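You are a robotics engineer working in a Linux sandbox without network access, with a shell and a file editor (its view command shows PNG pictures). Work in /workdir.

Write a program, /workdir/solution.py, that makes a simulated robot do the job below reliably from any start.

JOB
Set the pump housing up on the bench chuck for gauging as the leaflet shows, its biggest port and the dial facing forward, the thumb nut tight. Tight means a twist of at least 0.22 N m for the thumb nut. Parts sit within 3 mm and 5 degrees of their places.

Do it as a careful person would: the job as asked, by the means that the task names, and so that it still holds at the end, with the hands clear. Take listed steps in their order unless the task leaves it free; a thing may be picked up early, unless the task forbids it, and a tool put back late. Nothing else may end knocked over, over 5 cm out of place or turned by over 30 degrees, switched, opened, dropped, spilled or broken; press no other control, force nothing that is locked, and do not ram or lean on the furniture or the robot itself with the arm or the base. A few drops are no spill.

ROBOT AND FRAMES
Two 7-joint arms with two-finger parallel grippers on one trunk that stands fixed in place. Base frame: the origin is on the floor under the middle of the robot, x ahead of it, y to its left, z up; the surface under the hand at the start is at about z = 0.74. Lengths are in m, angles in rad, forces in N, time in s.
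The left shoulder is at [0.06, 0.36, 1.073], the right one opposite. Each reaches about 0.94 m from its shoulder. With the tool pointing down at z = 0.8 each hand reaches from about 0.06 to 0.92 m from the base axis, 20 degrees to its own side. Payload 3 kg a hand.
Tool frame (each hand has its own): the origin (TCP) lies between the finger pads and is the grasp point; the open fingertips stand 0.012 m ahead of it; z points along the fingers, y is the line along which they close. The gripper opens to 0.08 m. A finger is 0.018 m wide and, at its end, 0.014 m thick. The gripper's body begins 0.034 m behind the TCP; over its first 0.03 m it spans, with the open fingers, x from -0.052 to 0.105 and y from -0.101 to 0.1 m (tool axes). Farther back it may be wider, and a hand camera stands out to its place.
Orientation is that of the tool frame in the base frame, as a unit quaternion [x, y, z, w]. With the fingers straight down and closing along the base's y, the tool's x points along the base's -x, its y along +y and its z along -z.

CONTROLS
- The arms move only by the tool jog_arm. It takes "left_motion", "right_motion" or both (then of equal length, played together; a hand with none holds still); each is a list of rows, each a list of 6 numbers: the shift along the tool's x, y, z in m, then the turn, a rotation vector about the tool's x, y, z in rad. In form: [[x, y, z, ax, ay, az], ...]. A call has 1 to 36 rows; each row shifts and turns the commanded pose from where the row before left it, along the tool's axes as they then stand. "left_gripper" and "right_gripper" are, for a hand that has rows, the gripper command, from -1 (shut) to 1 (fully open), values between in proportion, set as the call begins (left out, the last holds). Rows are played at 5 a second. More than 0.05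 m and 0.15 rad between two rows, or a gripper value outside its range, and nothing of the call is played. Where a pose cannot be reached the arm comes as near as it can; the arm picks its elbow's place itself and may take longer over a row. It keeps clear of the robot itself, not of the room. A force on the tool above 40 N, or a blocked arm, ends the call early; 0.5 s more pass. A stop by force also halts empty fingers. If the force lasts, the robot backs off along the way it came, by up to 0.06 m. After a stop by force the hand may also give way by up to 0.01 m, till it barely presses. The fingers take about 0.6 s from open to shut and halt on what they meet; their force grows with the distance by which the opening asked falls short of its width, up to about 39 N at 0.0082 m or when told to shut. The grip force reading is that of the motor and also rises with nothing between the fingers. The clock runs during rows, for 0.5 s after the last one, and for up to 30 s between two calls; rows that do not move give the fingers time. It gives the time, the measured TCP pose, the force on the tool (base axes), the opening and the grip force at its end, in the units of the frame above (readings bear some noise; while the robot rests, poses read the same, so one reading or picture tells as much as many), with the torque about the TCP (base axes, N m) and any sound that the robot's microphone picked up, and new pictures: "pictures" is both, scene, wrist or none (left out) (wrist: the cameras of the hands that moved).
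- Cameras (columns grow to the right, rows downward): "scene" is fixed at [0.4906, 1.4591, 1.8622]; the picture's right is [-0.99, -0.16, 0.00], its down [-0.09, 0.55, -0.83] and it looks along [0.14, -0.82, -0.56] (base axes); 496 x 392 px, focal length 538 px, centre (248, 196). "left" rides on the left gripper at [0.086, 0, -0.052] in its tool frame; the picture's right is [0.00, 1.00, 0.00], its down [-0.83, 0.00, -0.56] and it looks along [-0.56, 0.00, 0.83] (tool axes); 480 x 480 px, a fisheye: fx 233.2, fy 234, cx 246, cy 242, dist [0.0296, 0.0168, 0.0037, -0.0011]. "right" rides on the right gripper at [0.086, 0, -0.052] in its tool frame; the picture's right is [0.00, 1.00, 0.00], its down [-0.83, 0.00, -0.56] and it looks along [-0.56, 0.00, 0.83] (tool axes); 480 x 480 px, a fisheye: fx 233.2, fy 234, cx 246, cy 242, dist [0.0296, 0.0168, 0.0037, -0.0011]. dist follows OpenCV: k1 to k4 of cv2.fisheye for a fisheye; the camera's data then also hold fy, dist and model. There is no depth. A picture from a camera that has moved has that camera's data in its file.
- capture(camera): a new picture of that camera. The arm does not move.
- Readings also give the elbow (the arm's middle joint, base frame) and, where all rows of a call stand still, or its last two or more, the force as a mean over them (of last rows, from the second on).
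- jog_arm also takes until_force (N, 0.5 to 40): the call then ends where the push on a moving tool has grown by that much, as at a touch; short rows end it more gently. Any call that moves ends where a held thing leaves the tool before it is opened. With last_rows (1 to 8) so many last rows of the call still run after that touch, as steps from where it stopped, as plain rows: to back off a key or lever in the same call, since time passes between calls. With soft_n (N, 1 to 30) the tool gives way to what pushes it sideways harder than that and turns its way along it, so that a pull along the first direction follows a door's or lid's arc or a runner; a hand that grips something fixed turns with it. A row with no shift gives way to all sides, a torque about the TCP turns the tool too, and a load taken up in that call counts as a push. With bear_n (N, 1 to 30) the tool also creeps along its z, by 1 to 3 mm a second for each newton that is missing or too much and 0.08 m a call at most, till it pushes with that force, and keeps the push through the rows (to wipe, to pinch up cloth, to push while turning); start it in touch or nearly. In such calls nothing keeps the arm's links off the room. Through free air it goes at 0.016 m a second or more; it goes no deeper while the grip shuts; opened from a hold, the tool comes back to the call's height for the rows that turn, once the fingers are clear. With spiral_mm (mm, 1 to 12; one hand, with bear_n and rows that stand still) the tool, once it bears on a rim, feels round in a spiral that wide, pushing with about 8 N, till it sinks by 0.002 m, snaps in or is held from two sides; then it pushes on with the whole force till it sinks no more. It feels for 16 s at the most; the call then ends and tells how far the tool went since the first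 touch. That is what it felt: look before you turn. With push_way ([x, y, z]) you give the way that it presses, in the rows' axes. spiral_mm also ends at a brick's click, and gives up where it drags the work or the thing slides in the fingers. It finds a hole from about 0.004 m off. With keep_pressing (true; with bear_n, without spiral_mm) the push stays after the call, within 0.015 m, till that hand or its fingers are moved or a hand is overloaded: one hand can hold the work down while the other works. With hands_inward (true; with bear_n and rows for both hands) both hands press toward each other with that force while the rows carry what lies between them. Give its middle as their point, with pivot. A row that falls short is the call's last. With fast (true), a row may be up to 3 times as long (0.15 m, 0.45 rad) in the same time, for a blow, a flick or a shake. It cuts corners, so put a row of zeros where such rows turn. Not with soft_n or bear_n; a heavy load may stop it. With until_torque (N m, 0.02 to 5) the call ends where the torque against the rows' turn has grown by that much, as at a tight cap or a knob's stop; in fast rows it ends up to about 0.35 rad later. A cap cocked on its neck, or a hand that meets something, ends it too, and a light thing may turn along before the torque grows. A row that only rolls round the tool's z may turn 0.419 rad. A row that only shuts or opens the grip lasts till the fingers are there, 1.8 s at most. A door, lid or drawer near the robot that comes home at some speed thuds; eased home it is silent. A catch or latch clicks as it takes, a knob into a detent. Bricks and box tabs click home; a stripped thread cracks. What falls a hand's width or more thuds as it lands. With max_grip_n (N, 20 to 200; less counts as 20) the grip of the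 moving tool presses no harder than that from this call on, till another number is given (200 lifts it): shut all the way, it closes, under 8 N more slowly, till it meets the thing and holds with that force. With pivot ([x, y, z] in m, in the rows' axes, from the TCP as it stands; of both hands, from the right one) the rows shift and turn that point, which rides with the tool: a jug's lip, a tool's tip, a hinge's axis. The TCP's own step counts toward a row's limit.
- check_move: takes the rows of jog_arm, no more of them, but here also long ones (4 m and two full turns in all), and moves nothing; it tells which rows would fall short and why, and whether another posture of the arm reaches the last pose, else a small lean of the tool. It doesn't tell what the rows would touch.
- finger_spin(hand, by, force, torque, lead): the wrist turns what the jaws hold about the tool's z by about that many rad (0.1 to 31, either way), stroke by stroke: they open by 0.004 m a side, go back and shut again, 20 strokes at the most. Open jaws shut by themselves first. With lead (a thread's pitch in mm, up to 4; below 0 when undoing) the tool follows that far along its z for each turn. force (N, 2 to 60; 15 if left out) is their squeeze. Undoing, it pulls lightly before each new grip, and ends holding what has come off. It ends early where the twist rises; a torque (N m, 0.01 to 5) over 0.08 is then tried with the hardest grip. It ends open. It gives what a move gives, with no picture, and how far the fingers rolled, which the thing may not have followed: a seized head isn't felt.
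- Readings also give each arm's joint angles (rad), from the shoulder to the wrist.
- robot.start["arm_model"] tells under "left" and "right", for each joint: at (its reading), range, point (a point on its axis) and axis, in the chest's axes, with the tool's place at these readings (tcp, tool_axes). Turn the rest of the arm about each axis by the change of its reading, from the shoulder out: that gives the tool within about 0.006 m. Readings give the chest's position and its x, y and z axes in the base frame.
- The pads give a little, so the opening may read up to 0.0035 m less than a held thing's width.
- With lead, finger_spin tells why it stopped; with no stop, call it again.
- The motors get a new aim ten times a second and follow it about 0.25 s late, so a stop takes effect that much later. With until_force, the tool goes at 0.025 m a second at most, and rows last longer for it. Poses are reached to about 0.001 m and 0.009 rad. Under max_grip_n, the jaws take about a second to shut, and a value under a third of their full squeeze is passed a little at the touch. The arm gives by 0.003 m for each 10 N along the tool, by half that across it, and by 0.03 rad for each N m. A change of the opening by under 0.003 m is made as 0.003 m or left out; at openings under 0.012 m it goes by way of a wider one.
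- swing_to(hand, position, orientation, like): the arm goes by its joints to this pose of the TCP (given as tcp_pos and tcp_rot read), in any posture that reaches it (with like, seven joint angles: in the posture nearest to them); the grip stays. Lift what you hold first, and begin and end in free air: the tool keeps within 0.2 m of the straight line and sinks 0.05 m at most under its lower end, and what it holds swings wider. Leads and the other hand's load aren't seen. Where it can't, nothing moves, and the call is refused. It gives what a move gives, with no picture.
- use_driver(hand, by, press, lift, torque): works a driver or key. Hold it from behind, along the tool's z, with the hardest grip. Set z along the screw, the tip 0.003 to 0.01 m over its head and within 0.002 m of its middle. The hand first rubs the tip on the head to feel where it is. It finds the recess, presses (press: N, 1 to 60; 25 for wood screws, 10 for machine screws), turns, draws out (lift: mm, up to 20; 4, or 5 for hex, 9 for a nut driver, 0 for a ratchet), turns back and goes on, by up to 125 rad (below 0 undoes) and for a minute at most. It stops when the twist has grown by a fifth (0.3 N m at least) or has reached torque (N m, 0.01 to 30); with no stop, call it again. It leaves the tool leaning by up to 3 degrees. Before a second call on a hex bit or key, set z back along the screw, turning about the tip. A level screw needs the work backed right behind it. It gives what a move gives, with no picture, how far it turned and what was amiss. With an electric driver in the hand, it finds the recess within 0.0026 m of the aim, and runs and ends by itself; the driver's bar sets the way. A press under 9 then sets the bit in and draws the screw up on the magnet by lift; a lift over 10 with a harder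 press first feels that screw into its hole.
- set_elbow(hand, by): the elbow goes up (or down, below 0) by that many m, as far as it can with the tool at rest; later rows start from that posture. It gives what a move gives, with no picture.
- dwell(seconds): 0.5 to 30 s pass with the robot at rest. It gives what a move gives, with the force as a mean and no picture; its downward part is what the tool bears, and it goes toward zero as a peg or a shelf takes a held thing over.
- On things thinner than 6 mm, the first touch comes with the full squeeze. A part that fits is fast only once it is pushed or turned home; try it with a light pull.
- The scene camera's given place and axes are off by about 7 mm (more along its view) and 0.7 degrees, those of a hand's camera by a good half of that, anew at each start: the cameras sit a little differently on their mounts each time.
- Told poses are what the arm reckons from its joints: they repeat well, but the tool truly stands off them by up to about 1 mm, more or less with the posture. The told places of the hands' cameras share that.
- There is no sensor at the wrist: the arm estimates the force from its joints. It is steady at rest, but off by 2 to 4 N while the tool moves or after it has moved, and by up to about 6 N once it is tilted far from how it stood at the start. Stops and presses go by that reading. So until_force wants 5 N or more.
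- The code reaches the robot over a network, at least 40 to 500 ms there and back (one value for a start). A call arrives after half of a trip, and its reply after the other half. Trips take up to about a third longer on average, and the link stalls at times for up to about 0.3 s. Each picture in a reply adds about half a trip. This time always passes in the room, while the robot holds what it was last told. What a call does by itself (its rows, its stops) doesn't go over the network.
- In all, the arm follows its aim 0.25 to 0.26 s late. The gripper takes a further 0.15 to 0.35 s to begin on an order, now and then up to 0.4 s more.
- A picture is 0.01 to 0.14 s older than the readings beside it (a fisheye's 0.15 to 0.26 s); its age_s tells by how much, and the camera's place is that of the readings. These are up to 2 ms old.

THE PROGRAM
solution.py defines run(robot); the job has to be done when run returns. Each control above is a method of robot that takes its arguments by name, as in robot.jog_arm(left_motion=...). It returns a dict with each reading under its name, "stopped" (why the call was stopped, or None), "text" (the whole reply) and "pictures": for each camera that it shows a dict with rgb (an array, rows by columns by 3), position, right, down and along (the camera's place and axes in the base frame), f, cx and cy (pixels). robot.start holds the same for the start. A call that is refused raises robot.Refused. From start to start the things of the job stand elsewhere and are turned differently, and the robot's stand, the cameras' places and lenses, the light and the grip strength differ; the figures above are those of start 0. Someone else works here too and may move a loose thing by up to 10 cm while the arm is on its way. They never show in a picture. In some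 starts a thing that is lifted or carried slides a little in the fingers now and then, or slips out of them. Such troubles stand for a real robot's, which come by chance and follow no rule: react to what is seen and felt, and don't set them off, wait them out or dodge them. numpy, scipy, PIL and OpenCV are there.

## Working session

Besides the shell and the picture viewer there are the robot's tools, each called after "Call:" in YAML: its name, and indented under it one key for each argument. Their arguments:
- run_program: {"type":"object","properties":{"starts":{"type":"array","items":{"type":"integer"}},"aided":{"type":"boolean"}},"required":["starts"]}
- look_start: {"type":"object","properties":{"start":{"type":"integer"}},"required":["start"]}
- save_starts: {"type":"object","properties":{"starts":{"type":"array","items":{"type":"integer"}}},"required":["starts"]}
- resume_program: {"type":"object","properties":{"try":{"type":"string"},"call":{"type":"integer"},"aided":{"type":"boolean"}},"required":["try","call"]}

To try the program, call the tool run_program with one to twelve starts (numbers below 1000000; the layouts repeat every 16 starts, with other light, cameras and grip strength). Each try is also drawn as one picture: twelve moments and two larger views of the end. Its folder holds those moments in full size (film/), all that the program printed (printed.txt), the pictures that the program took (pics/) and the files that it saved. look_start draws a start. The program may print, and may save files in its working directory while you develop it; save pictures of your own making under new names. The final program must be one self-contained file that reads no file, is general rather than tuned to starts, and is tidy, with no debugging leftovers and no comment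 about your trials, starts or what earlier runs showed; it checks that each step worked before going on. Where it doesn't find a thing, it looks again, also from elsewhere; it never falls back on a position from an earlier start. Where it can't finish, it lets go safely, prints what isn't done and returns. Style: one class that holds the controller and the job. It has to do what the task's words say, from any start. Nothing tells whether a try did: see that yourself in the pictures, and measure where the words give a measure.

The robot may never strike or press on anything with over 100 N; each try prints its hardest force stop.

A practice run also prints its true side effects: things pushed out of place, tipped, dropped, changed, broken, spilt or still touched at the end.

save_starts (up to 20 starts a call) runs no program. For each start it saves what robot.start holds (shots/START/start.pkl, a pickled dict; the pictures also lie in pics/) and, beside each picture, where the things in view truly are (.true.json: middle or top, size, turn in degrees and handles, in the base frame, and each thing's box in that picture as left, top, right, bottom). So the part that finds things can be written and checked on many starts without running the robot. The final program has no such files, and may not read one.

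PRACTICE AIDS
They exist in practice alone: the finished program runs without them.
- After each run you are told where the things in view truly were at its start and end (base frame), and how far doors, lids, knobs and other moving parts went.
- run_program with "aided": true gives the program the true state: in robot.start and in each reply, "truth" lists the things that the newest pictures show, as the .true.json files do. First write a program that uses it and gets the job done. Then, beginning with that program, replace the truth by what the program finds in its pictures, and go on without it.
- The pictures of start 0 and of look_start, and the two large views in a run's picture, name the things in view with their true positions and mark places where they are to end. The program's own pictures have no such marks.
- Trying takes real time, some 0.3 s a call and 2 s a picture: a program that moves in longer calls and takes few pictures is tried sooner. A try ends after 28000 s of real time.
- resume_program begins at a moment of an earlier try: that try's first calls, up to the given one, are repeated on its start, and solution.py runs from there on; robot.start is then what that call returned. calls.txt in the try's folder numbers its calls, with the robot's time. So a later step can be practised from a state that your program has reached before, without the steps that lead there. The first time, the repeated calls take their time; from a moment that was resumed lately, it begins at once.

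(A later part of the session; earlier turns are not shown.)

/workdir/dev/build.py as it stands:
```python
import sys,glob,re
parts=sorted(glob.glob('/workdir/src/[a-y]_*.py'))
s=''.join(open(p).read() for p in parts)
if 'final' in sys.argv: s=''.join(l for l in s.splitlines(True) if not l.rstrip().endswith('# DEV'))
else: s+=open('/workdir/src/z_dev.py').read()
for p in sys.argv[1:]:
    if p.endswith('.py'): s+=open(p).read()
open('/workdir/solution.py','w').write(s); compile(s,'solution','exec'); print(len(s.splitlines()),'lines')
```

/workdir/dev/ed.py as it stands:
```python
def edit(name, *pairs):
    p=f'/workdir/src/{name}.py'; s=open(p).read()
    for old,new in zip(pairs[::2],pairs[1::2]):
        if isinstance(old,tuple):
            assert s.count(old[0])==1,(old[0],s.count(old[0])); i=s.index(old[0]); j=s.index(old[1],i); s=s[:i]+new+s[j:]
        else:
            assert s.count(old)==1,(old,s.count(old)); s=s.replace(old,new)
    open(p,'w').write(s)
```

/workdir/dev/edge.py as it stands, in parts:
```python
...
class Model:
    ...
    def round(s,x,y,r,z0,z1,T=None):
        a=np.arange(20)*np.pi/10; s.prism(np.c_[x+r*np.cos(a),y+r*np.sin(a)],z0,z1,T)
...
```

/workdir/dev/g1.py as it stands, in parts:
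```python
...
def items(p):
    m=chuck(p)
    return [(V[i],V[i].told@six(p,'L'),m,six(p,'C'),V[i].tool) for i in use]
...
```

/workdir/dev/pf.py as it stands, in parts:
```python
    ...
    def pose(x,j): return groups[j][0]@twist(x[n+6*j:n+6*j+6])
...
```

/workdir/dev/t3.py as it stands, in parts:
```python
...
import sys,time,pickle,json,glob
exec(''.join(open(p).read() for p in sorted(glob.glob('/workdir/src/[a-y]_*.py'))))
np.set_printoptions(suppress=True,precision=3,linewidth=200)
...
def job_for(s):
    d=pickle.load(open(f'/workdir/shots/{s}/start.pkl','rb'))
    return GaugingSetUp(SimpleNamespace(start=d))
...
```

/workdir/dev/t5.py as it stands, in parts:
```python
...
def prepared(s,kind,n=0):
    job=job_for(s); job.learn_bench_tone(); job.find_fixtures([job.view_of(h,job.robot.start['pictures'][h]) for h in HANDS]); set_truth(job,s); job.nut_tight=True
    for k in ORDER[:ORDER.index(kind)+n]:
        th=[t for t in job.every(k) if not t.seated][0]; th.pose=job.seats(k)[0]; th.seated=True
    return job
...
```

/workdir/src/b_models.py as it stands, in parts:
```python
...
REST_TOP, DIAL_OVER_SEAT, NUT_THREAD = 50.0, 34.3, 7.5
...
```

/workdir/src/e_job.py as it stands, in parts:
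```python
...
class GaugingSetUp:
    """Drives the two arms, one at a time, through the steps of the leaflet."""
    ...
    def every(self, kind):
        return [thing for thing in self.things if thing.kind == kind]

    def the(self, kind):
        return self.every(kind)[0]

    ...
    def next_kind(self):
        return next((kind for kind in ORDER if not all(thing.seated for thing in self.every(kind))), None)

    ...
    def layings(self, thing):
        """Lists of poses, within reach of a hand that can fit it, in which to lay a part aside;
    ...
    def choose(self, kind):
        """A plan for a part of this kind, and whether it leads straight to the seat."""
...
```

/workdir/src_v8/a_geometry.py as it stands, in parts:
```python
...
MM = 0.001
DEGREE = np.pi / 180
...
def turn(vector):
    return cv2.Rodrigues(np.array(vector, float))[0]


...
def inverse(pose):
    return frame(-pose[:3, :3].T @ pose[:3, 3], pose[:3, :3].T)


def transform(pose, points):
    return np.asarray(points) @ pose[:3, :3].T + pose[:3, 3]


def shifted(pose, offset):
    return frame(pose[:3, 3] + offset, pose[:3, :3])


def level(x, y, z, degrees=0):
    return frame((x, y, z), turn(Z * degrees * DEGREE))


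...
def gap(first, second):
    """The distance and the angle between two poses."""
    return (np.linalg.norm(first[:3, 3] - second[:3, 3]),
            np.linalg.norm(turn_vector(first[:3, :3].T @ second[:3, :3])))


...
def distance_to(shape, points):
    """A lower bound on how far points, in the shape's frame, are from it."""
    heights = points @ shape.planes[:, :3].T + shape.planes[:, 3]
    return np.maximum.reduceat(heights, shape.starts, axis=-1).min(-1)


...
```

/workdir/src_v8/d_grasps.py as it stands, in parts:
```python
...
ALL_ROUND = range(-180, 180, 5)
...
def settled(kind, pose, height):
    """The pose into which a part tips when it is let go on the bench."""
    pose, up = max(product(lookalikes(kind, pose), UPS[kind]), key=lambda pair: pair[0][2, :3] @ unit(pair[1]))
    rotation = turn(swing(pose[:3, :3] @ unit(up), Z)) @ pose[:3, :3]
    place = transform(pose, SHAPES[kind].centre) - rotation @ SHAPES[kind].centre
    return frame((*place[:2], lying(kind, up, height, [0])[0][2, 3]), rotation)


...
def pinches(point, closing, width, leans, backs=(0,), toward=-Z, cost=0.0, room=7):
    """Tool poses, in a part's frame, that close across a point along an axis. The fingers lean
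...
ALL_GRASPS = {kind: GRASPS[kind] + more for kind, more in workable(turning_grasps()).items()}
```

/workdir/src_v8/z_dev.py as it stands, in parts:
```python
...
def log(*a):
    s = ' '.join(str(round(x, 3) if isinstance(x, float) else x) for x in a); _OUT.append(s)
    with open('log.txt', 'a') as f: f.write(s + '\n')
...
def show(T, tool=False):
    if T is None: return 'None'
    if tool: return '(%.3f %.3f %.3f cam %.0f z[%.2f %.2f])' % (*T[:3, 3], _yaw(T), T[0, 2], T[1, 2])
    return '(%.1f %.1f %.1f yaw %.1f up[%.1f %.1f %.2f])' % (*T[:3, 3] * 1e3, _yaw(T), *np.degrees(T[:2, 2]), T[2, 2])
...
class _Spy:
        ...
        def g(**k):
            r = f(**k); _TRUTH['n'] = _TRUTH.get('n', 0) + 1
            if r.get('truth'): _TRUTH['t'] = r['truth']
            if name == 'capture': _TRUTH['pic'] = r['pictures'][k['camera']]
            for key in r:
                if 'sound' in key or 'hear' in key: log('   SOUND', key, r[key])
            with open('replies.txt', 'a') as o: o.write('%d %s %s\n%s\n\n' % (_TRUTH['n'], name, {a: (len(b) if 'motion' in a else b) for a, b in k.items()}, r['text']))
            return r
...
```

```bash
cd /workdir/dev; export OMP_NUM_THREADS=1; python3 - <<'E'
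from ed import edit
edit('d_grasps', """        for askew in (turn(X * degrees * DEGREE) for degrees in (-10, 10)):
            grasps['jaw'] += pinches((x, 0, 8), askew @ Y, 22, range(-30, 31, 10), (10,), askew @ -Z, 0.5, 4)
""", """        for askew in (turn(X * degrees * DEGREE) for degrees in (-10, 10)):
            grasps['jaw'] += pinches((x, 0, 8), askew @ Y, 22, range(-30, 31, 10), (11, 13), askew @ -Z, 1, 4)
""")
E
cat > t43.py <<'E'
# random layouts: is there a plan for everything?  t43.py seed count
from t5 import *
def gaps(job):
    out={}
    T=[t for t in job.things if t.kind!='dial']
    for i,a in enumerate(T):
        for b in T[:i]:
            pa=transform(a.pose,a.shape.skin); pb=transform(b.pose,b.shape.skin)
            from scipy.spatial import cKDTree
            d=cKDTree(pa[:,:2]).query(pb[:,:2])[0].min()
            k=(a.kind,b.kind); out[k]=min(out.get(k,1),d)
    return out
if sys.argv[1]=='obs':
    G={}
    for s in range(16):
        job=prepared(s,'jaw')
        for k,d in gaps(job).items(): G.setdefault(k,[]).append(round(d*1e3))
    for k,v in G.items():
        if min(v)<70: print(k,sorted(v)[:8])
E
python3 t43.py obs
```

```text
('leaflet', 'chuck') [21, 42, 42, 48, 52, 53, 56, 74]
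('disc', 'chuck') [8, 10, 17, 24, 25, 29, 29, 33]
('arm', 'chuck') [5, 15, 17, 27, 35, 46, 53, 57]
('arm', 'leaflet') [60, 118, 137, 198, 234, 251, 259, 263]
('arm', 'disc') [17, 45, 63, 66, 69, 72, 73, 76]
('rest', 'chuck') [14, 21, 70, 92, 97, 99, 110, 112]
('rest', 'arm') [25, 28, 32, 37, 37, 38, 49, 56]
('jaw', 'chuck') [2, 3, 6, 13, 19, 21, 23, 23]
('jaw', 'leaflet') [41, 75, 92, 130, 135, 144, 157, 159]
('jaw', 'housing') [29, 36, 55, 67, 78, 91, 97, 99]
('jaw', 'jaw') [24, 28, 33, 33, 33, 36, 36, 38]
('nut', 'disc') [33, 56, 72, 78, 98, 100, 106, 133]
('nut', 'arm') [22, 34, 35, 43, 44, 52, 62, 63]
('nut', 'rest') [50, 52, 64, 86, 110, 118, 142, 143]
```

```bash
cd /workdir/dev; export OMP_NUM_THREADS=1; cat >> t43.py <<'E'
else:
    from scipy.spatial import cKDTree
    rng=np.random.default_rng(int(sys.argv[1])); U=rng.uniform; bad=[]
    only=eval(sys.argv[3]) if len(sys.argv)>3 else None
    BOX=dict(leaflet=(0.85,1.0,0.03,0.23,0,20),jaw=(0.55,0.86,0.08,0.26,90,40),housing=(0.70,0.85,0.33,0.41,20,40),disc=(0.585,0.645,-0.14,-0.05,0,1),
             arm=(0.62,0.79,-0.32,-0.23,90,40),rest=(0.80,0.86,-0.31,-0.16,0,38),nut=(0.56,0.75,-0.36,-0.19,0,1))
    for n in range(int(sys.argv[2])):
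        job=job_for(0); job.outline=OUTLINE; job.nut_tight=True; c=job.the('chuck'); c.pose=level(.76,.02,.74); c.found=True
        for t in job.things[1:]:
            if t.kind=='dial': continue
            b=BOX[t.kind]
            while True:
                P=level(U(*b[:2]),U(*b[2:4]),.74,b[4]+U(-b[5],b[5])); tree=cKDTree(transform(P,t.shape.skin)[:,:2])
                if all(tree.query(transform(o.pose,o.shape.skin)[:,:2])[0].min()>(0.004 if o.kind=='chuck' and t.kind!='leaflet' else 0.02) and distance_to(o.shape,transform(inverse(o.pose)@P,t.shape.skin)).min()>0.002 for o in job.things if o.found): break
            t.pose=P; t.found=True
        d=job.the('dial'); d.pose=shifted(job.the('rest').pose,Z*(REST_TOP+DIAL_OVER_SEAT)*MM); d.found=True
        if only and n not in only: continue
        out=[]; t0=time.time(); ok=True
        while job.next_kind() and ok:
            kind=job.next_kind(); job.slack=0
            for _ in range(10):
                try: p,direct=job.choose(kind)
                except RuntimeError:
                    for t in job.every(kind): t.found=True
                    out.append('x')
                    if out[-4:]==['x']*4: ok=False; break
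                    continue
                job.hand=p.hand; out.append('%s%s%.1f'%(p.thing.kind[:3],'' if direct else '~',p.cost))
                if direct: p.thing.pose=p.goal; p.thing.seated=True; break
                p.thing.pose=settled(p.thing.kind,p.goal,job.bench)
            else: ok=False
        if not ok or 'x' in out or only: print(n,' '.join(out),'' if ok else 'FAIL '+kind+' '+' '.join(show(t.pose) for t in job.every(kind)+job.every('leaflet')+job.every('rest') if not t.seated),'%.0fs'%(time.time()-t0),flush=True)
        if not ok: bad.append(n)
    print('bad',bad,'of',n+1)
E
(timeout 560 python3 t43.py 1 50 > /tmp/m1.txt 2>&1 &) ; timeout 560 python3 t43.py 2 50 > /tmp/m2.txt 2>&1; sleep 5; cat /tmp/m1.txt /tmp/m2.txt
```

```text
9 jaw0.7 jaw1.7 x x jaw~3.7 jaw~2.4 jaw0.6 hou0.5 dis0.7 arm0.9 nut0.8 dia0.6  12s
16 jaw0.5 jaw0.6 jaw~2.6 jaw1.9 hou0.5 dis0.6 x x arm~2.4 arm0.7 nut0.9 dia0.5  14s
25 jaw0.6 jaw0.9 x x x x FAIL jaw (841 137 740 yaw 95) (901 109 740 yaw 18) (829 -231 740 yaw 11) 6s
27 jaw0.5 jaw1.5 x x jaw~4.0 jaw2.0 hou0.6 dis0.6 arm1.8 nut0.9 dia1.0  16s
28 jaw0.5 jaw~1.7 jaw0.6 x x x x FAIL jaw (826 134 740 yaw 97) (857 214 740 yaw 2) (860 -269 740 yaw 0) 11s
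40 jaw0.6 jaw0.6 x x hou~0.9 jaw~1.3 jaw0.9 hou0.6 dis0.6 arm~1.2 arm0.6 nut1.0 dia0.9  17s
48 jaw0.5 jaw0.6 jaw0.9 hou0.5 dis0.6 x x arm3.4 nut0.4 dia0.5  7s
bad [25, 28] of 50
```

```bash
cd /workdir/dev; export OMP_NUM_THREADS=1; echo m1; cat /tmp/m1.txt; echo m2; wc -l /tmp/m2.txt; pgrep -fa t43; python3 - <<'E'
from ed import edit
edit('d_grasps', """    grasps['jaw'] += pinches((6.9, 0, 8), X, 49.8, ALL_ROUND, (5, 8, 11), cost=0.3, room=5)
""", """    grasps['jaw'] += pinches((6.9, 0, 8), X, 49.8, ALL_ROUND, (5, 8, 11), cost=0.3, room=5)
    for across in (turn(Z * degrees * DEGREE) @ X for degrees in (-15, 0, 15)):
        grasps['jaw'] += pinches((24, 0, 23), across, 9, range(-30, 31, 10), (7, 9, 11), cost=2.5, room=5)
""")
E
timeout 250 python3 t43.py 2 50 "[9,25,27,28,40]"; echo; timeout 250 python3 t43.py 1 50 "[9,25,27,28,40]"
```

```text
m1
9 jaw0.7 jaw1.7 x x jaw~3.7 jaw~2.4 jaw0.6 hou0.5 dis0.7 arm0.9 nut0.8 dia0.6  12s
16 jaw0.5 jaw0.6 jaw~2.6 jaw1.9 hou0.5 dis0.6 x x arm~2.4 arm0.7 nut0.9 dia0.5  14s
bad [] of 50
m2
6 /tmp/m2.txt
9 jaw0.5 jaw0.6 jaw1.1 hou0.9 dis0.8 arm1.6 nut1.0 dia1.2  7s
25 jaw0.6 jaw0.9 jaw~3.8 jaw0.7 hou0.5 dis0.6 arm~1.9 arm0.9 nut0.8 dia0.7  7s
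27 jaw0.5 jaw1.5 jaw~6.0 jaw2.0 hou0.6 dis0.6 arm1.8 nut0.9 dia1.0  9s
28 jaw0.5 jaw~4.3 jaw0.8 jaw~3.4 jaw2.4 hou0.6 dis0.6 arm0.8 nut0.4 dia0.5  12s
40 jaw0.6 jaw0.6 x x hou~0.9 jaw~1.3 jaw0.9 hou0.6 dis0.6 arm~1.2 arm0.6 nut1.0 dia0.9  18s
bad [] of 50

9 jaw0.7 jaw1.7 jaw~5.4 jaw1.7 hou0.5 dis0.7 arm0.9 nut0.8 dia0.6  9s
25 jaw0.9 jaw~1.7 jaw0.9 jaw~3.0 jaw1.7 hou0.5 dis0.6 arm0.6 nut0.4 dia1.2  9s
27 jaw0.6 jaw0.9 jaw~1.1 jaw0.6 hou0.6 dis0.6 arm2.7 nut0.4 dia0.5  7s
28 jaw0.7 jaw0.9 jaw~2.7 jaw2.0 hou0.6 dis0.6 arm2.9 nut0.7 dia0.9  10s
40 jaw0.9 jaw1.0 jaw~1.5 jaw1.1 hou0.6 dis0.6 arm1.3 nut0.4 dia1.0  7s
bad [] of 50
```

```bash
cd /workdir/dev; export OMP_NUM_THREADS=1; grep -n -B6 "SETBACK" ../runs/051_start262/log.txt | head -12 | cut -c1-150; cat > x_force.py <<'E'

_choose = GaugingSetUp.choose
_nose = [g for g in ALL_GRASPS['jaw'] if g.width == 9]
_sets = [[g for g in ALL_GRASPS['jaw'] if g.width == 22], [g for g in _nose if abs(g.pose[1, 1]) < 0.01], [g for g in _nose if abs(g.pose[1, 1]) > 0.1],
         [g for g in _nose if abs(g.pose[1, 1]) < 0.01 and g.pose[2, 2] > -0.95]]
def _forced(self, kind):
    if kind != 'jaw': raise KeyboardInterrupt
    if _sets:
        grasps = _sets.pop(0)
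        thing = [t for t in self.every('jaw') if not t.seated][0]
        goals = [g for g in self.layings(thing)[0] if gap(g, thing.pose)[0] > 0.04]
        plan = self.plan([thing], grasps, goals, 20)
        log('FORCED', len(grasps), plan is not None)
        if plan: return plan, False
    return _choose(self, kind)
GaugingSetUp.choose = _forced
_run2 = _run
def _run(robot):
    try: _run2(robot)
    except KeyboardInterrupt: pass
E
python3 mkres.py 051_start262 26 "[setattr(t,'seated',True) for t in job.every('jaw') if t.found and t.pose[2,3]>0.79]; [setattr(t,'pose',job.the('chuck').pose@level(*polar(JAW_SEAT,min(SLOTS,key=lambda s:np.linalg.norm(transform(job.the('chuck').pose,polar(JAW_SEAT,s,CHUCK_TOP)*MM)-t.pose[:3,3])),CHUCK_TOP)*MM,180+min(SLOTS,key=lambda s:np.linalg.norm(transform(job.the('chuck').pose,polar(JAW_SEAT,s,CHUCK_TOP)*MM)-t.pose[:3,3])))) for t in job.every('jaw') if t.seated]" x_force.py
```

```text
79-  down [-0.03 0.10 8.13 | 0.0 0.0 0.2] [-0.1, -0.2, 0.5]
80-  press {} [0.27 0.07 0.43 | -0.0 0.0 0.0] [1.1, 4.3, 6.7]
81-      view 25 call 69
82-  released 0.73 0.0 (722.3 19.9 813.6 yaw 0.6 up[1.4 -0.0 1.00])
83-  judge jaw True [-0.65 -0.25 0.41 | 0.1 1.5 0.9] 
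84-  LOST jaw fallen False
85:SETBACK the fingers cannot get at the top jaw t 167.4
86-      view 26 call 72
87-   leads jaw 0.77/0.87 0.54/0.59 0.00/0.47 0.00/0.36 0.00/0.41
88-  found jaw 0.77 (779.7 146.5 740.4 yaw 91.3 up[-0.1 0.0 1.00]) 
89-  judge jaw False [1.41 158.67 -72.86 | 0.1 -0.0 -28.4] 
90-  LOST jaw fallen False
1899 lines
[('jaw', True, True), ('jaw', True, True), ('jaw', False, False)]
```

Call:
resume_program:
  try: "051_start262"
  call: 69

```text
start 262: the program ran to its end; ended at 369 s after 114 calls; force stops 0; side effects: none; picture: runs/055_start262/film.png
truly, at the start (base frame, m): top jaw middle [0.607, 0.191, 0.754], turned -85.0 degrees; top jaw middle [0.657, 0.231, 0.754], turned -108.0 degrees; top jaw middle [0.779, 0.153, 0.754], turned -88.0 degrees; pump housing middle [0.809, 0.391, 0.784], turned -81.0 degrees; setting disc middle [0.637, -0.133, 0.775], turned -109.0 degrees; gauge arm middle [0.729, -0.242, 0.747], turned -75.0 degrees; dial gauge middle [0.824, -0.288, 0.802], turned -74.0 degrees; thumb nut middle [0.742, -0.356, 0.754], turned -96.0 degrees
truly, at the end (base frame, m): top jaw middle [0.73, 0.02, 0.827], turned -179.0 degrees; top jaw middle [0.775, 0.046, 0.827], turned 60.0 degrees; top jaw middle [0.775, -0.006, 0.827], turned -60.0 degrees; pump housing middle [0.809, 0.391, 0.784], turned -81.0 degrees; setting disc middle [0.637, -0.133, 0.775], turned -109.0 degrees; gauge arm middle [0.729, -0.242, 0.747], turned -75.0 degrees; dial gauge middle [0.824, -0.288, 0.802], turned -74.0 degrees; thumb nut middle [0.742, -0.356, 0.754], turned -96.0 degrees; leaflet middle [0.952, 0.055, 0.873], turned -89.0 degrees; gauge rest middle [0.825, -0.288, 0.765], turned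 -74.0 degrees
Setback: the top jaw slipped out of the fingers.
real s 567 cpu 33 views 38
```

```bash
cd /workdir/dev; grep -vE "view|base |leads" ../runs/055_start262/log.txt | cut -c1-190
```

```text
  found jaw 0.79 (779.1 146.0 739.3 yaw 90.6 up[0.0 0.1 1.00]) 
  judge jaw False [0.82 158.13 -74.02 | -0.0 0.1 -29.2] 
FORCED 168 True
PLAN jaw left False 1.5 pick (0.777 0.152 0.760 cam 91 z[0.17 -0.00]) place (0.634 0.258 0.761 cam 180 z[0.00 0.17]) t 192.1
 approach 0.83 (779.5 146.1 739.5 yaw 92.2 up[0.0 0.2 1.00]) 
 approach 0.67 (779.9 146.0 740.1 yaw 92.4 up[0.0 0.3 1.00]) 
 gripped 20.8 43.6 [0.17 -0.35 0.90 | 0.0 0.1 0.5]
   slid 0.4 -> 0.62 [0.42 0.44 -1.88 | -4.7 -0.8 0.2]
  held 0.62 [0.00 0.00 0.00 | 0.0 0.0 0.0] 20.6
  held 0.71 [0.20 0.12 0.17 | -0.7 0.5 0.0] 20.6
  hover [0.26 0.66 7.82 | 0.6 0.7 -0.1]
  held 0.72 [0.18 0.05 0.08 | -0.7 0.5 -0.0] 20.6
  hover [0.83 0.15 0.26 | -0.2 0.0 -0.0]
  released 0.72 0.0 (639.5 259.6 740.2 yaw -179.5 up[-0.1 0.0 1.00])
  judge jaw False [-138.81 271.70 -73.13 | -0.0 0.1 60.7] 
  released 0.8 0.76 (639.4 259.5 740.2 yaw -179.5 up[-0.1 0.0 1.00])
  judge jaw False [-138.89 271.63 -73.09 | -0.0 0.1 60.8] 
  released 0.81 0.8 (639.2 259.5 740.4 yaw -179.5 up[-0.1 0.0 1.00])
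  judge jaw False [-139.10 271.61 -72.91 | -0.0 0.1 60.8] 
FORCED 22 True
PLAN jaw left False 2.88 pick (0.615 0.258 0.772 cam 91 z[-0.00 0.17]) place (0.620 0.327 0.772 cam 120 z[-0.09 0.15]) t 225.8
 approach 0.84 (639.4 259.2 740.4 yaw -179.4 up[-0.1 0.0 1.00]) 
 approach 0.76 (639.3 259.3 740.5 yaw -179.4 up[-0.1 0.0 1.00]) 
 gripped 9.2 42.8 [0.15 -0.71 -0.49 | 0.0 -0.1 0.3]
  held 0.65 [-0.23 -0.18 -0.05 | -0.1 -0.5 0.0] 9.2
  held 0.67 [-0.42 -0.05 -0.02 | -0.1 -0.8 0.1] 9.2
  hover [0.50 0.16 8.27 | 0.1 -0.1 -0.2]
  held 0.71 [-0.53 0.05 0.11 | -0.2 -0.8 0.4] 9.2
  hover [-0.19 -0.47 -0.30 | 0.0 -0.1 -0.1]
  released 0.8 0.0 (639.9 339.8 740.3 yaw -149.8 up[-0.0 0.0 1.00])
  judge jaw False [-138.35 351.93 -72.97 | -0.0 0.1 90.4] 
  released 0.81 0.79 (639.7 340.0 740.7 yaw -149.4 up[-0.0 -0.0 1.00])
  judge jaw False [-138.61 352.13 -72.58 | -0.0 0.1 90.9] 
  released 0.81 0.81 (639.6 340.0 740.6 yaw -149.4 up[-0.1 -0.0 1.00])
  judge jaw False [-138.71 352.13 -72.71 | -0.0 0.1 90.9] 
FORCED 44 True
PLAN jaw left False 2.88 pick (0.620 0.327 0.772 cam 136 z[-0.12 0.12]) place (0.616 0.298 0.772 cam 105 z[-0.04 0.17]) t 258.3
 approach 0.84 (639.6 340.1 740.5 yaw -149.6 up[-0.1 -0.0 1.00]) 
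 approach 0.85 (639.7 339.9 740.8 yaw -149.5 up[-0.1 -0.0 1.00]) 
 gripped 9.2 43.2 [-0.17 0.44 0.10 | 0.0 -0.1 -0.1]
   slid 0.19 -> 0.7 [5.00 0.31 0.31 | 3.4 -0.1 -8.6]
  held 0.7 [0.00 0.00 0.00 | 0.0 0.0 0.0] 9.2
  held 0.67 [0.20 -0.10 -0.05 | 0.3 0.1 -0.4] 9.2
  hover [0.07 0.06 7.75 | 0.3 0.3 0.4]
  held 0.67 [0.07 -0.07 -0.05 | 0.3 -0.0 -0.3] 9.2
  hover [0.30 -0.32 0.24 | -0.2 0.0 -0.1]
  released 0.75 0.0 (640.0 299.2 740.1 yaw -178.0 up[0.0 0.0 1.00])
  judge jaw False [-138.28 311.32 -73.21 | 0.0 0.1 62.2] 
  released 0.8 0.77 (639.9 299.5 740.6 yaw -177.4 up[-0.0 -0.0 1.00])
  judge jaw False [-138.42 311.62 -72.67 | 0.0 0.1 62.9] 
  released 0.81 0.8 (639.9 299.6 740.5 yaw -177.5 up[-0.0 -0.0 1.00])
  judge jaw False [-138.39 311.69 -72.85 | -0.0 0.1 62.7] 
FORCED 8 True
PLAN jaw left False 2.98 pick (0.616 0.302 0.774 cam -88 z[0.02 -0.34]) place (0.663 0.469 0.773 cam 120 z[-0.17 0.30]) t 293.3
 approach 0.78 (640.0 299.6 740.5 yaw -177.1 up[-0.1 0.0 1.00]) 
 approach 0.77 (639.8 299.8 740.3 yaw -177.1 up[-0.0 0.0 1.00]) 
 gripped 8.8 43.4 [-0.56 0.18 1.00 | 0.1 0.1 -0.1]
  held 0.8 [-0.90 1.02 -0.07 | -0.5 -0.8 -1.0] 9.0
   stopped: stopped in row 4 (left hand): the held thing left the tool; the commanded pose is now the measured o
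  LOST jaw fallen True
SETBACK the top jaw slipped out of the fingers t 313.4
  found jaw 0.75 (657.9 318.7 740.8 yaw 135.0 up[-0.0 0.0 1.00]) 
  judge jaw False [-120.33 330.85 -72.53 | 0.0 0.1 15.3] 
PLAN jaw left True 1.79 pick (0.654 0.323 0.758 cam 135 z[0.12 -0.12]) place (0.775 -0.007 0.831 cam 120 z[0.09 -0.15]) t 335.9
 approach 0.77 (658.4 318.9 740.7 yaw 135.7 up[-0.0 0.0 1.00]) 
 approach 0.69 (658.7 319.0 740.6 yaw 136.3 up[-0.1 0.1 1.00]) 
 gripped 20.8 42.9 [-0.38 0.40 0.23 | -0.0 0.1 0.2]
  held 0.62 [0.10 0.11 0.18 | -0.1 0.5 0.1] 20.8
  held 0.68 [-0.22 0.12 -0.25 | -0.2 -0.5 0.2] 20.8
  hover [-1.69 -0.40 8.29 | -1.0 -0.8 -0.3]
  held 0.67 [0.03 0.09 0.07 | -0.1 0.2 0.2] 20.8
  hover [-0.12 0.19 0.41 | 0.7 0.5 -0.2]
  down [0.21 0.08 1.52 | -0.1 -0.1 0.3] [0.1, 0.6, 3.2]
  press {} [0.30 0.03 1.40 | 0.0 -0.1 0.3] [-1.4, 1.2, 8.4]
  released 0.62 0.0 (778.4 -11.1 813.6 yaw 119.7 up[-0.7 -0.7 1.00])
  judge jaw True [0.09 1.04 0.28 | 0.7 -0.7 -0.0] 
```

```bash
cd /workdir/dev; export OMP_NUM_THREADS=1; cp -r ../src ../src_v9; python3 build.py final; cp ../solution.py solution_v9.py; awk 'length>120' ../solution.py | wc -l; grep -n "DEV\|log(" ../solution.py | head; python3 -m pyflakes ../solution.py 2>&1 | head; head -3 lg.py
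sed -i "s#glob.glob('/workdir/src/\[a-y\]_\*.py')#glob.glob(__import__('os').environ.get('SRC','/workdir/src')+'/[a-y]_*.py')#" t3.py; grep -n "SRC" t3.py
for v in v8 v9; do (nohup sh -c "for k in nut dial arm jaw; do echo == \$k; SRC=/workdir/src_$v python3 t11.py \$k 5 40; done" > /tmp/mc_$v.txt 2>&1 &); done
```

```text
1791 lines
0
375:    logs = np.log(cv2.GaussianBlur(image, (0, 0), 0.7) + 4)
python3.13: No module named pyflakes
from t3 import *
from cam import mont,bright,save
def load(run):
3:exec(''.join(open(p).read() for p in sorted(glob.glob(__import__('os').environ.get('SRC','/workdir/src')+'/[a-y]_*.py'))))
```

Call:
run_program:
  starts: [271,272,273,274,275,276,277,278,279,280,281,282]

```text
start 271: the program ran to its end; ended at 814 s after 301 calls; force stops 0; side effects: none; picture: runs/056_start271/film.png
truly, at the start (base frame, m): top jaw middle [0.614, 0.252, 0.754], turned -53.0 degrees; top jaw middle [0.637, 0.103, 0.754], turned -114.0 degrees; top jaw middle [0.702, 0.277, 0.754], turned -94.0 degrees; pump housing middle [0.681, 0.389, 0.784], turned -84.0 degrees; setting disc middle [0.596, -0.136, 0.775], turned -121.0 degrees; gauge arm middle [0.755, -0.189, 0.747], turned -100.0 degrees; dial gauge middle [0.843, -0.262, 0.802], turned -104.0 degrees; thumb nut middle [0.628, -0.282, 0.754], turned -87.0 degrees; gauge rest middle [0.843, -0.262, 0.765], turned -104.0 degrees
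truly, at the end (base frame, m): top jaw middle [0.73, 0.02, 0.827], turned 180.0 degrees; top jaw middle [0.775, -0.006, 0.827], turned -60.0 degrees; top jaw middle [0.775, 0.046, 0.827], turned 60.0 degrees; pump housing middle [0.757, 0.019, 0.874], turned -102.0 degrees; setting disc middle [0.76, 0.02, 0.899], turned -91.0 degrees; gauge arm middle [0.76, -0.029, 0.972], turned -90.0 degrees; dial gauge middle [0.759, 0.02, 0.991], turned -90.0 degrees; thumb nut middle [0.76, -0.077, 0.993], turned -111.0 degrees
Setback: the top jaw slipped out of the fingers.
Setback: something has been moved.
The set-up is complete.

start 272: the program ran to its end; ended at 561 s after 199 calls; force stops 0; side effects: none; picture: runs/056_start272/film.png
truly, at the start (base frame, m): top jaw middle [0.648, 0.136, 0.754], turned -103.0 degrees; top jaw middle [0.645, 0.24, 0.754], turned -100.0 degrees; top jaw middle [0.829, 0.204, 0.754], turned -87.0 degrees; pump housing middle [0.637, 0.36, 0.784], turned -83.0 degrees; setting disc middle [0.607, -0.072, 0.775], turned -71.0 degrees; gauge arm middle [0.696, -0.225, 0.747], turned -65.0 degrees; dial gauge middle [0.802, -0.271, 0.802], turned -81.0 degrees; thumb nut middle [0.665, -0.365, 0.754], turned -125.0 degrees
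truly, at the end (base frame, m): top jaw middle [0.775, 0.046, 0.827], turned 60.0 degrees; top jaw middle [0.73, 0.02, 0.827], turned -180.0 degrees; top jaw middle [0.775, -0.006, 0.827], turned -60.0 degrees; pump housing middle [0.757, 0.019, 0.874], turned -103.0 degrees; setting disc middle [0.76, 0.02, 0.899], turned 154.0 degrees; gauge arm middle [0.76, -0.029, 0.972], turned -91.0 degrees; dial gauge middle [0.76, 0.02, 0.991], turned -90.0 degrees; thumb nut middle [0.76, -0.077, 0.993], turned -147.0 degrees
The set-up is complete.

start 273: the program ran to its end; ended at 595 s after 222 calls; force stops 0; side effects: none; picture: runs/056_start273/film.png
truly, at the start (base frame, m): top jaw middle [0.629, 0.095, 0.754], turned -120.0 degrees; top jaw middle [0.795, 0.229, 0.754], turned -95.0 degrees; top jaw middle [0.69, 0.173, 0.754], turned -51.0 degrees; pump housing middle [0.632, 0.364, 0.784], turned -64.0 degrees; setting disc middle [0.574, -0.127, 0.775], turned -91.0 degrees; gauge arm middle [0.793, -0.205, 0.747], turned -121.0 degrees; dial gauge middle [0.816, -0.323, 0.802], turned -85.0 degrees; thumb nut middle [0.583, -0.324, 0.754], turned -91.0 degrees
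truly, at the end (base frame, m): top jaw middle [0.73, 0.02, 0.827], turned -180.0 degrees; top jaw middle [0.775, -0.006, 0.827], turned -60.0 degrees; top jaw middle [0.775, 0.046, 0.827], turned 60.0 degrees; pump housing middle [0.757, 0.019, 0.874], turned -102.0 degrees; setting disc middle [0.76, 0.02, 0.899], turned 136.0 degrees; gauge arm middle [0.76, -0.029, 0.972], turned -91.0 degrees; dial gauge middle [0.761, 0.02, 0.991], turned -90.0 degrees; thumb nut middle [0.76, -0.077, 0.993], turned -116.0 degrees
The set-up is complete.

start 274: the program ran to its end; ended at 542 s after 202 calls; force stops 0; side effects: none; picture: runs/056_start274/film.png
truly, at the start (base frame, m): top jaw middle [0.595, 0.218, 0.754], turned -66.0 degrees; top jaw middle [0.58, 0.139, 0.754], turned -83.0 degrees; top jaw middle [0.666, 0.196, 0.754], turned -86.0 degrees; pump housing middle [0.651, 0.384, 0.784], turned -69.0 degrees; setting disc middle [0.579, -0.062, 0.775], turned -96.0 degrees; gauge arm middle [0.671, -0.177, 0.747], turned -98.0 degrees; dial gauge middle [0.801, -0.303, 0.802], turned -109.0 degrees; thumb nut middle [0.703, -0.356, 0.754], turned -103.0 degrees
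truly, at the end (base frame, m): top jaw middle [0.775, -0.006, 0.827], turned -60.0 degrees; top jaw middle [0.73, 0.02, 0.827], turned -179.0 degrees; top jaw middle [0.775, 0.046, 0.827], turned 60.0 degrees; pump housing middle [0.757, 0.019, 0.874], turned -102.0 degrees; setting disc middle [0.76, 0.02, 0.899], turned 99.0 degrees; gauge arm middle [0.76, -0.029, 0.972], turned -90.0 degrees; dial gauge middle [0.76, 0.02, 0.991], turned -90.0 degrees; thumb nut middle [0.76, -0.077, 0.993], turned -129.0 degrees
The set-up is complete.

start 275: the program ran to its end; ended at 539 s after 194 calls; force stops 0; side effects: none; picture: runs/056_start275/film.png
truly, at the start (base frame, m): top jaw middle [0.575, 0.189, 0.754], turned -90.0 degrees; top jaw middle [0.639, 0.195, 0.754], turned -104.0 degrees; top jaw middle [0.714, 0.186, 0.754], turned -88.0 degrees; pump housing middle [0.79, 0.371, 0.784], turned -54.0 degrees; setting disc middle [0.602, -0.121, 0.775], turned -104.0 degrees; gauge arm middle [0.681, -0.259, 0.747], turned -89.0 degrees; dial gauge middle [0.813, -0.297, 0.802], turned -64.0 degrees; thumb nut middle [0.572, -0.248, 0.754], turned -68.0 degrees
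truly, at the end (base frame, m): top jaw middle [0.73, 0.02, 0.827], turned 180.0 degrees; top jaw middle [0.775, 0.046, 0.827], turned 60.0 degrees; top jaw middle [0.775, -0.006, 0.827], turned -60.0 degrees; pump housing middle [0.758, 0.019, 0.874], turned -102.0 degrees; setting disc middle [0.76, 0.02, 0.899], turned 92.0 degrees; gauge arm middle [0.76, -0.029, 0.972], turned -90.0 degrees; dial gauge middle [0.76, 0.02, 0.991], turned -90.0 degrees; thumb nut middle [0.76, -0.077, 0.993], turned -93.0 degrees
The set-up is complete.

start 276: the program ran to its end; ended at 686 s after 230 calls; force stops 0; side effects: none; picture: runs/056_start276/film.png
truly, at the start (base frame, m): top jaw middle [0.583, 0.169, 0.754], turned -114.0 degrees; top jaw middle [0.684, 0.181, 0.754], turned -81.0 degrees; top jaw middle [0.761, 0.201, 0.754], turned -49.0 degrees; pump housing middle [0.707, 0.355, 0.784], turned -99.0 degrees; setting disc middle [0.611, -0.107, 0.775], turned -126.0 degrees; gauge arm middle [0.702, -0.245, 0.747], turned -109.0 degrees; dial gauge middle [0.828, -0.217, 0.802], turned -83.0 degrees; thumb nut middle [0.681, -0.358, 0.754], turned -123.0 degrees
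truly, at the end (base frame, m): top jaw middle [0.775, -0.006, 0.827], turned -60.0 degrees; top jaw middle [0.775, 0.046, 0.827], turned 61.0 degrees; top jaw middle [0.73, 0.02, 0.827], turned -179.0 degrees; pump housing middle [0.758, 0.019, 0.874], turned -102.0 degrees; setting disc middle [0.76, 0.02, 0.899], turned 99.0 degrees; gauge arm middle [0.76, -0.029, 0.972], turned -90.0 degrees; dial gauge middle [0.76, 0.02, 0.991], turned -90.0 degrees; thumb nut middle [0.76, -0.077, 0.993], turned -146.0 degrees
Setback: the pump housing slipped out of the fingers.
Setback: the pump housing slipped out of the fingers.
The set-up is complete.

start 277: the program ran to its end; ended at 582 s after 204 calls; force stops 0; side effects: none; picture: runs/056_start277/film.png
truly, at the start (base frame, m): top jaw middle [0.624, 0.223, 0.754], turned -98.0 degrees; top jaw middle [0.694, 0.147, 0.754], turned -87.0 degrees; top jaw middle [0.71, 0.222, 0.754], turned -51.0 degrees; pump housing middle [0.832, 0.374, 0.784], turned -55.0 degrees; setting disc middle [0.597, -0.113, 0.775], turned -72.0 degrees; gauge arm middle [0.779, -0.231, 0.747], turned -101.0 degrees; dial gauge middle [0.856, -0.3, 0.802], turned -83.0 degrees; thumb nut middle [0.618, -0.196, 0.754], turned -89.0 degrees
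truly, at the end (base frame, m): top jaw middle [0.775, 0.046, 0.827], turned 60.0 degrees; top jaw middle [0.775, -0.006, 0.827], turned -60.0 degrees; top jaw middle [0.73, 0.02, 0.827], turned -180.0 degrees; pump housing middle [0.757, 0.021, 0.874], turned -102.0 degrees; setting disc middle [0.76, 0.021, 0.899], turned 153.0 degrees; gauge arm middle [0.76, -0.029, 0.972], turned -90.0 degrees; dial gauge middle [0.76, 0.02, 0.991], turned -90.0 degrees; thumb nut middle [0.76, -0.077, 0.993], turned -114.0 degrees
Setback: something has been moved.
The set-up is complete.

start 278: the program ran to its end; ended at 634 s after 224 calls; force stops 0; side effects: none; picture: runs/056_start278/film.png
truly, at the start (base frame, m): top jaw middle [0.607, 0.191, 0.754], turned -85.0 degrees; top jaw middle [0.657, 0.231, 0.754], turned -108.0 degrees; top jaw middle [0.779, 0.153, 0.754], turned -88.0 degrees; pump housing middle [0.809, 0.391, 0.784], turned -81.0 degrees; setting disc middle [0.637, -0.133, 0.775], turned -109.0 degrees; gauge arm middle [0.729, -0.242, 0.747], turned -75.0 degrees; dial gauge middle [0.824, -0.288, 0.802], turned -74.0 degrees; thumb nut middle [0.742, -0.356, 0.754], turned -96.0 degrees; gauge rest middle [0.825, -0.288, 0.765], turned -74.0 degrees
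truly, at the end (base frame, m): top jaw middle [0.73, 0.02, 0.827], turned -180.0 degrees; top jaw middle [0.775, 0.046, 0.827], turned 60.0 degrees; top jaw middle [0.775, -0.006, 0.827], turned -59.0 degrees; pump housing middle [0.758, 0.019, 0.874], turned -102.0 degrees; setting disc middle [0.761, 0.02, 0.899], turned 100.0 degrees; gauge arm middle [0.76, -0.029, 0.972], turned -90.0 degrees; dial gauge middle [0.76, 0.02, 0.991], turned -90.0 degrees; thumb nut middle [0.76, -0.077, 0.993], turned -123.0 degrees
The set-up is complete.

start 279: the program ran to its end; ended at 827 s after 328 calls; force stops 0; side effects: none; picture: runs/056_start279/film.png
truly, at the start (base frame, m): top jaw middle [0.631, 0.084, 0.754], turned -111.0 degrees; top jaw middle [0.71, 0.156, 0.754], turned -79.0 degrees; top jaw middle [0.663, 0.238, 0.754], turned -65.0 degrees; pump housing middle [0.742, 0.357, 0.784], turned -89.0 degrees; setting disc middle [0.602, -0.125, 0.775], turned -83.0 degrees; gauge arm middle [0.713, -0.256, 0.747], turned -71.0 degrees; dial gauge middle [0.839, -0.254, 0.802], turned -124.0 degrees; thumb nut middle [0.568, -0.311, 0.754], turned -73.0 degrees
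truly, at the end (base frame, m): top jaw middle [0.775, -0.006, 0.827], turned -60.0 degrees; top jaw middle [0.775, 0.046, 0.827], turned 60.0 degrees; top jaw middle [0.73, 0.02, 0.827], turned -180.0 degrees; pump housing middle [0.758, 0.02, 0.874], turned -102.0 degrees; setting disc middle [0.76, 0.02, 0.899], turned -53.0 degrees; gauge arm middle [0.76, -0.029, 0.972], turned -90.0 degrees; dial gauge middle [0.759, 0.02, 0.991], turned -90.0 degrees; thumb nut middle [0.76, -0.077, 0.993], turned 50.0 degrees
Setback: the top jaw slipped out of the fingers.
Setback: the top jaw slipped out of the fingers.
Setback: the thumb nut slipped out of the fingers.
The set-up is complete.

start 280: the program ran to its end; ended at 665 s after 217 calls; force stops 0; side effects: none; picture: runs/056_start280/film.png
truly, at the start (base frame, m): top jaw middle [0.559, 0.214, 0.754], turned -67.0 degrees; top jaw middle [0.551, 0.127, 0.754], turned -98.0 degrees; top jaw middle [0.667, 0.231, 0.754], turned -69.0 degrees; pump housing middle [0.766, 0.37, 0.784], turned -106.0 degrees; setting disc middle [0.617, -0.054, 0.775], turned -98.0 degrees; gauge arm middle [0.662, -0.198, 0.747], turned -119.0 degrees; dial gauge middle [0.81, -0.248, 0.802], turned -55.0 degrees; thumb nut middle [0.686, -0.3, 0.754], turned -104.0 degrees
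truly, at the end (base frame, m): top jaw middle [0.775, -0.006, 0.827], turned -60.0 degrees; top jaw middle [0.73, 0.02, 0.827], turned -180.0 degrees; top jaw middle [0.775, 0.046, 0.827], turned 60.0 degrees; pump housing middle [0.758, 0.02, 0.874], turned -103.0 degrees; setting disc middle [0.76, 0.021, 0.899], turned -99.0 degrees; gauge arm middle [0.76, -0.029, 0.972], turned -90.0 degrees; dial gauge middle [0.76, 0.02, 0.991], turned -90.0 degrees; thumb nut middle [0.76, -0.077, 0.993], turned -130.0 degrees
Setback: the dial gauge slipped out of the fingers.
The set-up is complete.

start 281: the program ran to its end; ended at 628 s after 242 calls; force stops 0; side effects: none; picture: runs/056_start281/film.png
truly, at the start (base frame, m): top jaw middle [0.569, 0.142, 0.754], turned -117.0 degrees; top jaw middle [0.632, 0.142, 0.754], turned -116.0 degrees; top jaw middle [0.804, 0.2, 0.754], turned -115.0 degrees; pump housing middle [0.836, 0.338, 0.784], turned -87.0 degrees; setting disc middle [0.615, -0.105, 0.775], turned -114.0 degrees; gauge arm middle [0.772, -0.272, 0.747], turned -96.0 degrees; dial gauge middle [0.854, -0.26, 0.802], turned -69.0 degrees; thumb nut middle [0.608, -0.337, 0.754], turned -88.0 degrees
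truly, at the end (base frame, m): top jaw middle [0.775, -0.006, 0.827], turned -59.0 degrees; top jaw middle [0.775, 0.046, 0.827], turned 60.0 degrees; top jaw middle [0.73, 0.02, 0.827], turned -180.0 degrees; pump housing middle [0.757, 0.019, 0.874], turned -102.0 degrees; setting disc middle [0.76, 0.02, 0.899], turned 95.0 degrees; gauge arm middle [0.76, -0.029, 0.972], turned -90.0 degrees; dial gauge middle [0.76, 0.02, 0.991], turned -90.0 degrees; thumb nut middle [0.76, -0.077, 0.993], turned -114.0 degrees
The set-up is complete.

start 282: the program ran to its end; ended at 581 s after 202 calls; force stops 0; side effects: none; picture: runs/056_start282/film.png
truly, at the start (base frame, m): top jaw middle [0.574, 0.099, 0.754], turned -63.0 degrees; top jaw middle [0.663, 0.255, 0.754], turned -99.0 degrees; top jaw middle [0.695, 0.183, 0.754], turned -65.0 degrees; pump housing middle [0.841, 0.376, 0.784], turned -70.0 degrees; setting disc middle [0.623, -0.096, 0.775], turned -76.0 degrees; gauge arm middle [0.725, -0.266, 0.747], turned -88.0 degrees; dial gauge middle [0.823, -0.165, 0.802], turned -76.0 degrees; thumb nut middle [0.651, -0.252, 0.754], turned -98.0 degrees
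truly, at the end (base frame, m): top jaw middle [0.73, 0.02, 0.827], turned -180.0 degrees; top jaw middle [0.775, 0.046, 0.827], turned 60.0 degrees; top jaw middle [0.775, -0.006, 0.827], turned -60.0 degrees; pump housing middle [0.758, 0.02, 0.874], turned -102.0 degrees; setting disc middle [0.761, 0.02, 0.899], turned 149.0 degrees; gauge arm middle [0.76, -0.029, 0.972], turned -91.0 degrees; dial gauge middle [0.76, 0.02, 0.991], turned -90.0 degrees; thumb nut middle [0.76, -0.077, 0.993], turned -124.0 degrees
The set-up is complete.
```

View /workdir/runs/056_start279/film.png

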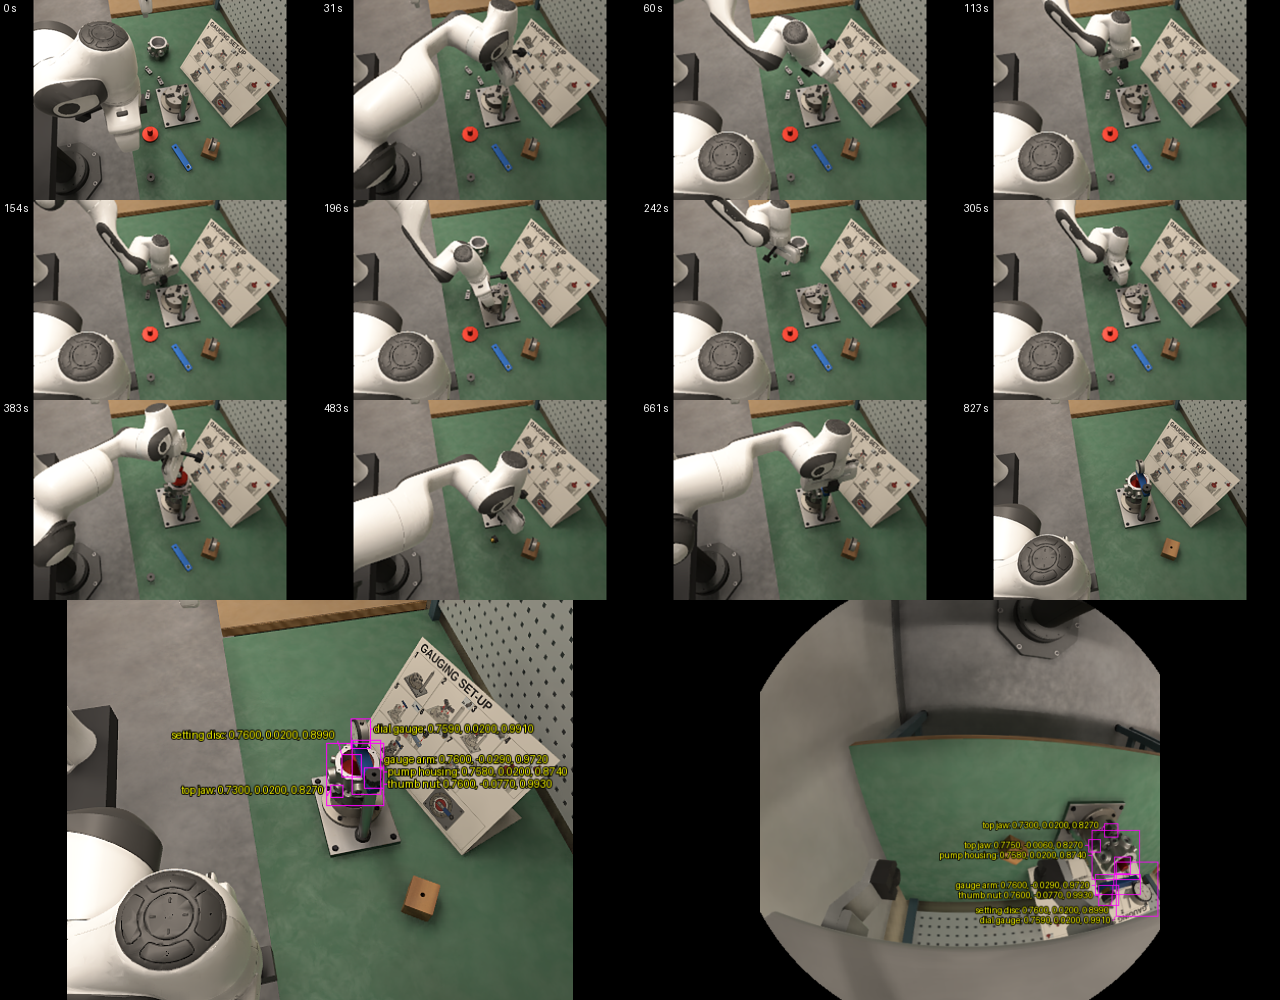

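```bash
for v in v8 v9; do echo "#### $v"; grep -E "==|cases" /tmp/mc_$v.txt; done; grep -v "OK" /tmp/mc_v9.txt | cut -c1-220
```

```text
#### v8
== nut
40 cases 6 bad [0, 12, 24, 30, 34, 36] 811s
== dial
40 cases 4 bad [0, 9, 11, 32] 190s
== arm
40 cases 3 bad [11, 25, 35] 209s
== jaw
40 cases 0 bad [] 136s
#### v9
== nut
40 cases 6 bad [0, 12, 24, 30, 34, 36] 832s
== dial
40 cases 5 bad [0, 9, 11, 32, 39] 188s
== arm
40 cases 2 bad [11, 35] 214s
== jaw
40 cases 0 bad [] 140s
== nut
0 10 [-0. -0. -1.] (745 -128 768 yaw 111) rest (824 -165 740 yaw 14) [(2, 'chuck'), (21, 'rest')] x x x x 37s
12 4 [0.9 0.  0.4] (1014 -93 749 yaw 86) rest (829 -217 740 yaw 7) [(71, 'leaflet'), (148, 'rest')] x x x x 28s
24 10 [1. 0. 0.] (970 -298 756 yaw 0) rest (824 -165 740 yaw 14) [(99, 'rest'), (119, 'dial')] x x x x 9s
30 14 [0.9 0.  0.4] (924 -238 749 yaw 114) rest (831 -306 740 yaw 22) [(66, 'rest'), (86, 'dial')] x x x x 20s
34 5 [0.9 0.  0.4] (855 -47 749 yaw -118) rest (857 -300 740 yaw 7) [(2, 'chuck'), (44, 'jaw')] x x x x 13s
36 15 [0. 0. 1.] (986 -222 740 yaw 89) rest (844 -262 740 yaw -14) [(66, 'leaflet'), (82, 'rest')] x x x x 52s
40 cases 6 bad [0, 12, 24, 30, 34, 36] 832s
== dial
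0 10 [ 0.  -1.   0.3] (877 -139 768 yaw 21) rest (824 -165 740 yaw 14) [(13, 'chuck'), (13, 'rest')] x x x x 1s
9 2 [ 0.  -1.   0.3] (796 -368 768 yaw -87) rest (802 -303 740 yaw -19) [(8, 'rest'), (211, 'leaflet')] x x x x 1s
11 4 [0.  1.  0.3] (1014 -84 768 yaw 176) rest (829 -217 740 yaw 7) [(35, 'leaflet'), (144, 'jaw')] x x x x 1s
32 15 [-1. -0. -0.] (986 -200 751 yaw 0) rest (844 -262 740 yaw -14) [(26, 'leaflet'), (66, 'rest')] x x x x 1s
39 3 [1. 0. 0.] (918 -173 752 yaw 0) rest (814 -297 740 yaw 26) [(5, 'leaflet'), (43, 'rest')] x x x x 2s
40 cases 5 bad [0, 9, 11, 32, 39] 188s
== arm
11 4 [1. 0. 0.] (941 -118 755 yaw 0) rest (829 -217 740 yaw 7) [(78, 'rest'), (83, 'chuck')] x x x x 9s
35 13 [1. 0. 0.] (957 -184 755 yaw 0) rest (827 -243 740 yaw -4) [(95, 'rest'), (113, 'chuck')] x x x x 3s
40 cases 2 bad [11, 35] 214s
== jaw
40 cases 0 bad [] 140s
```

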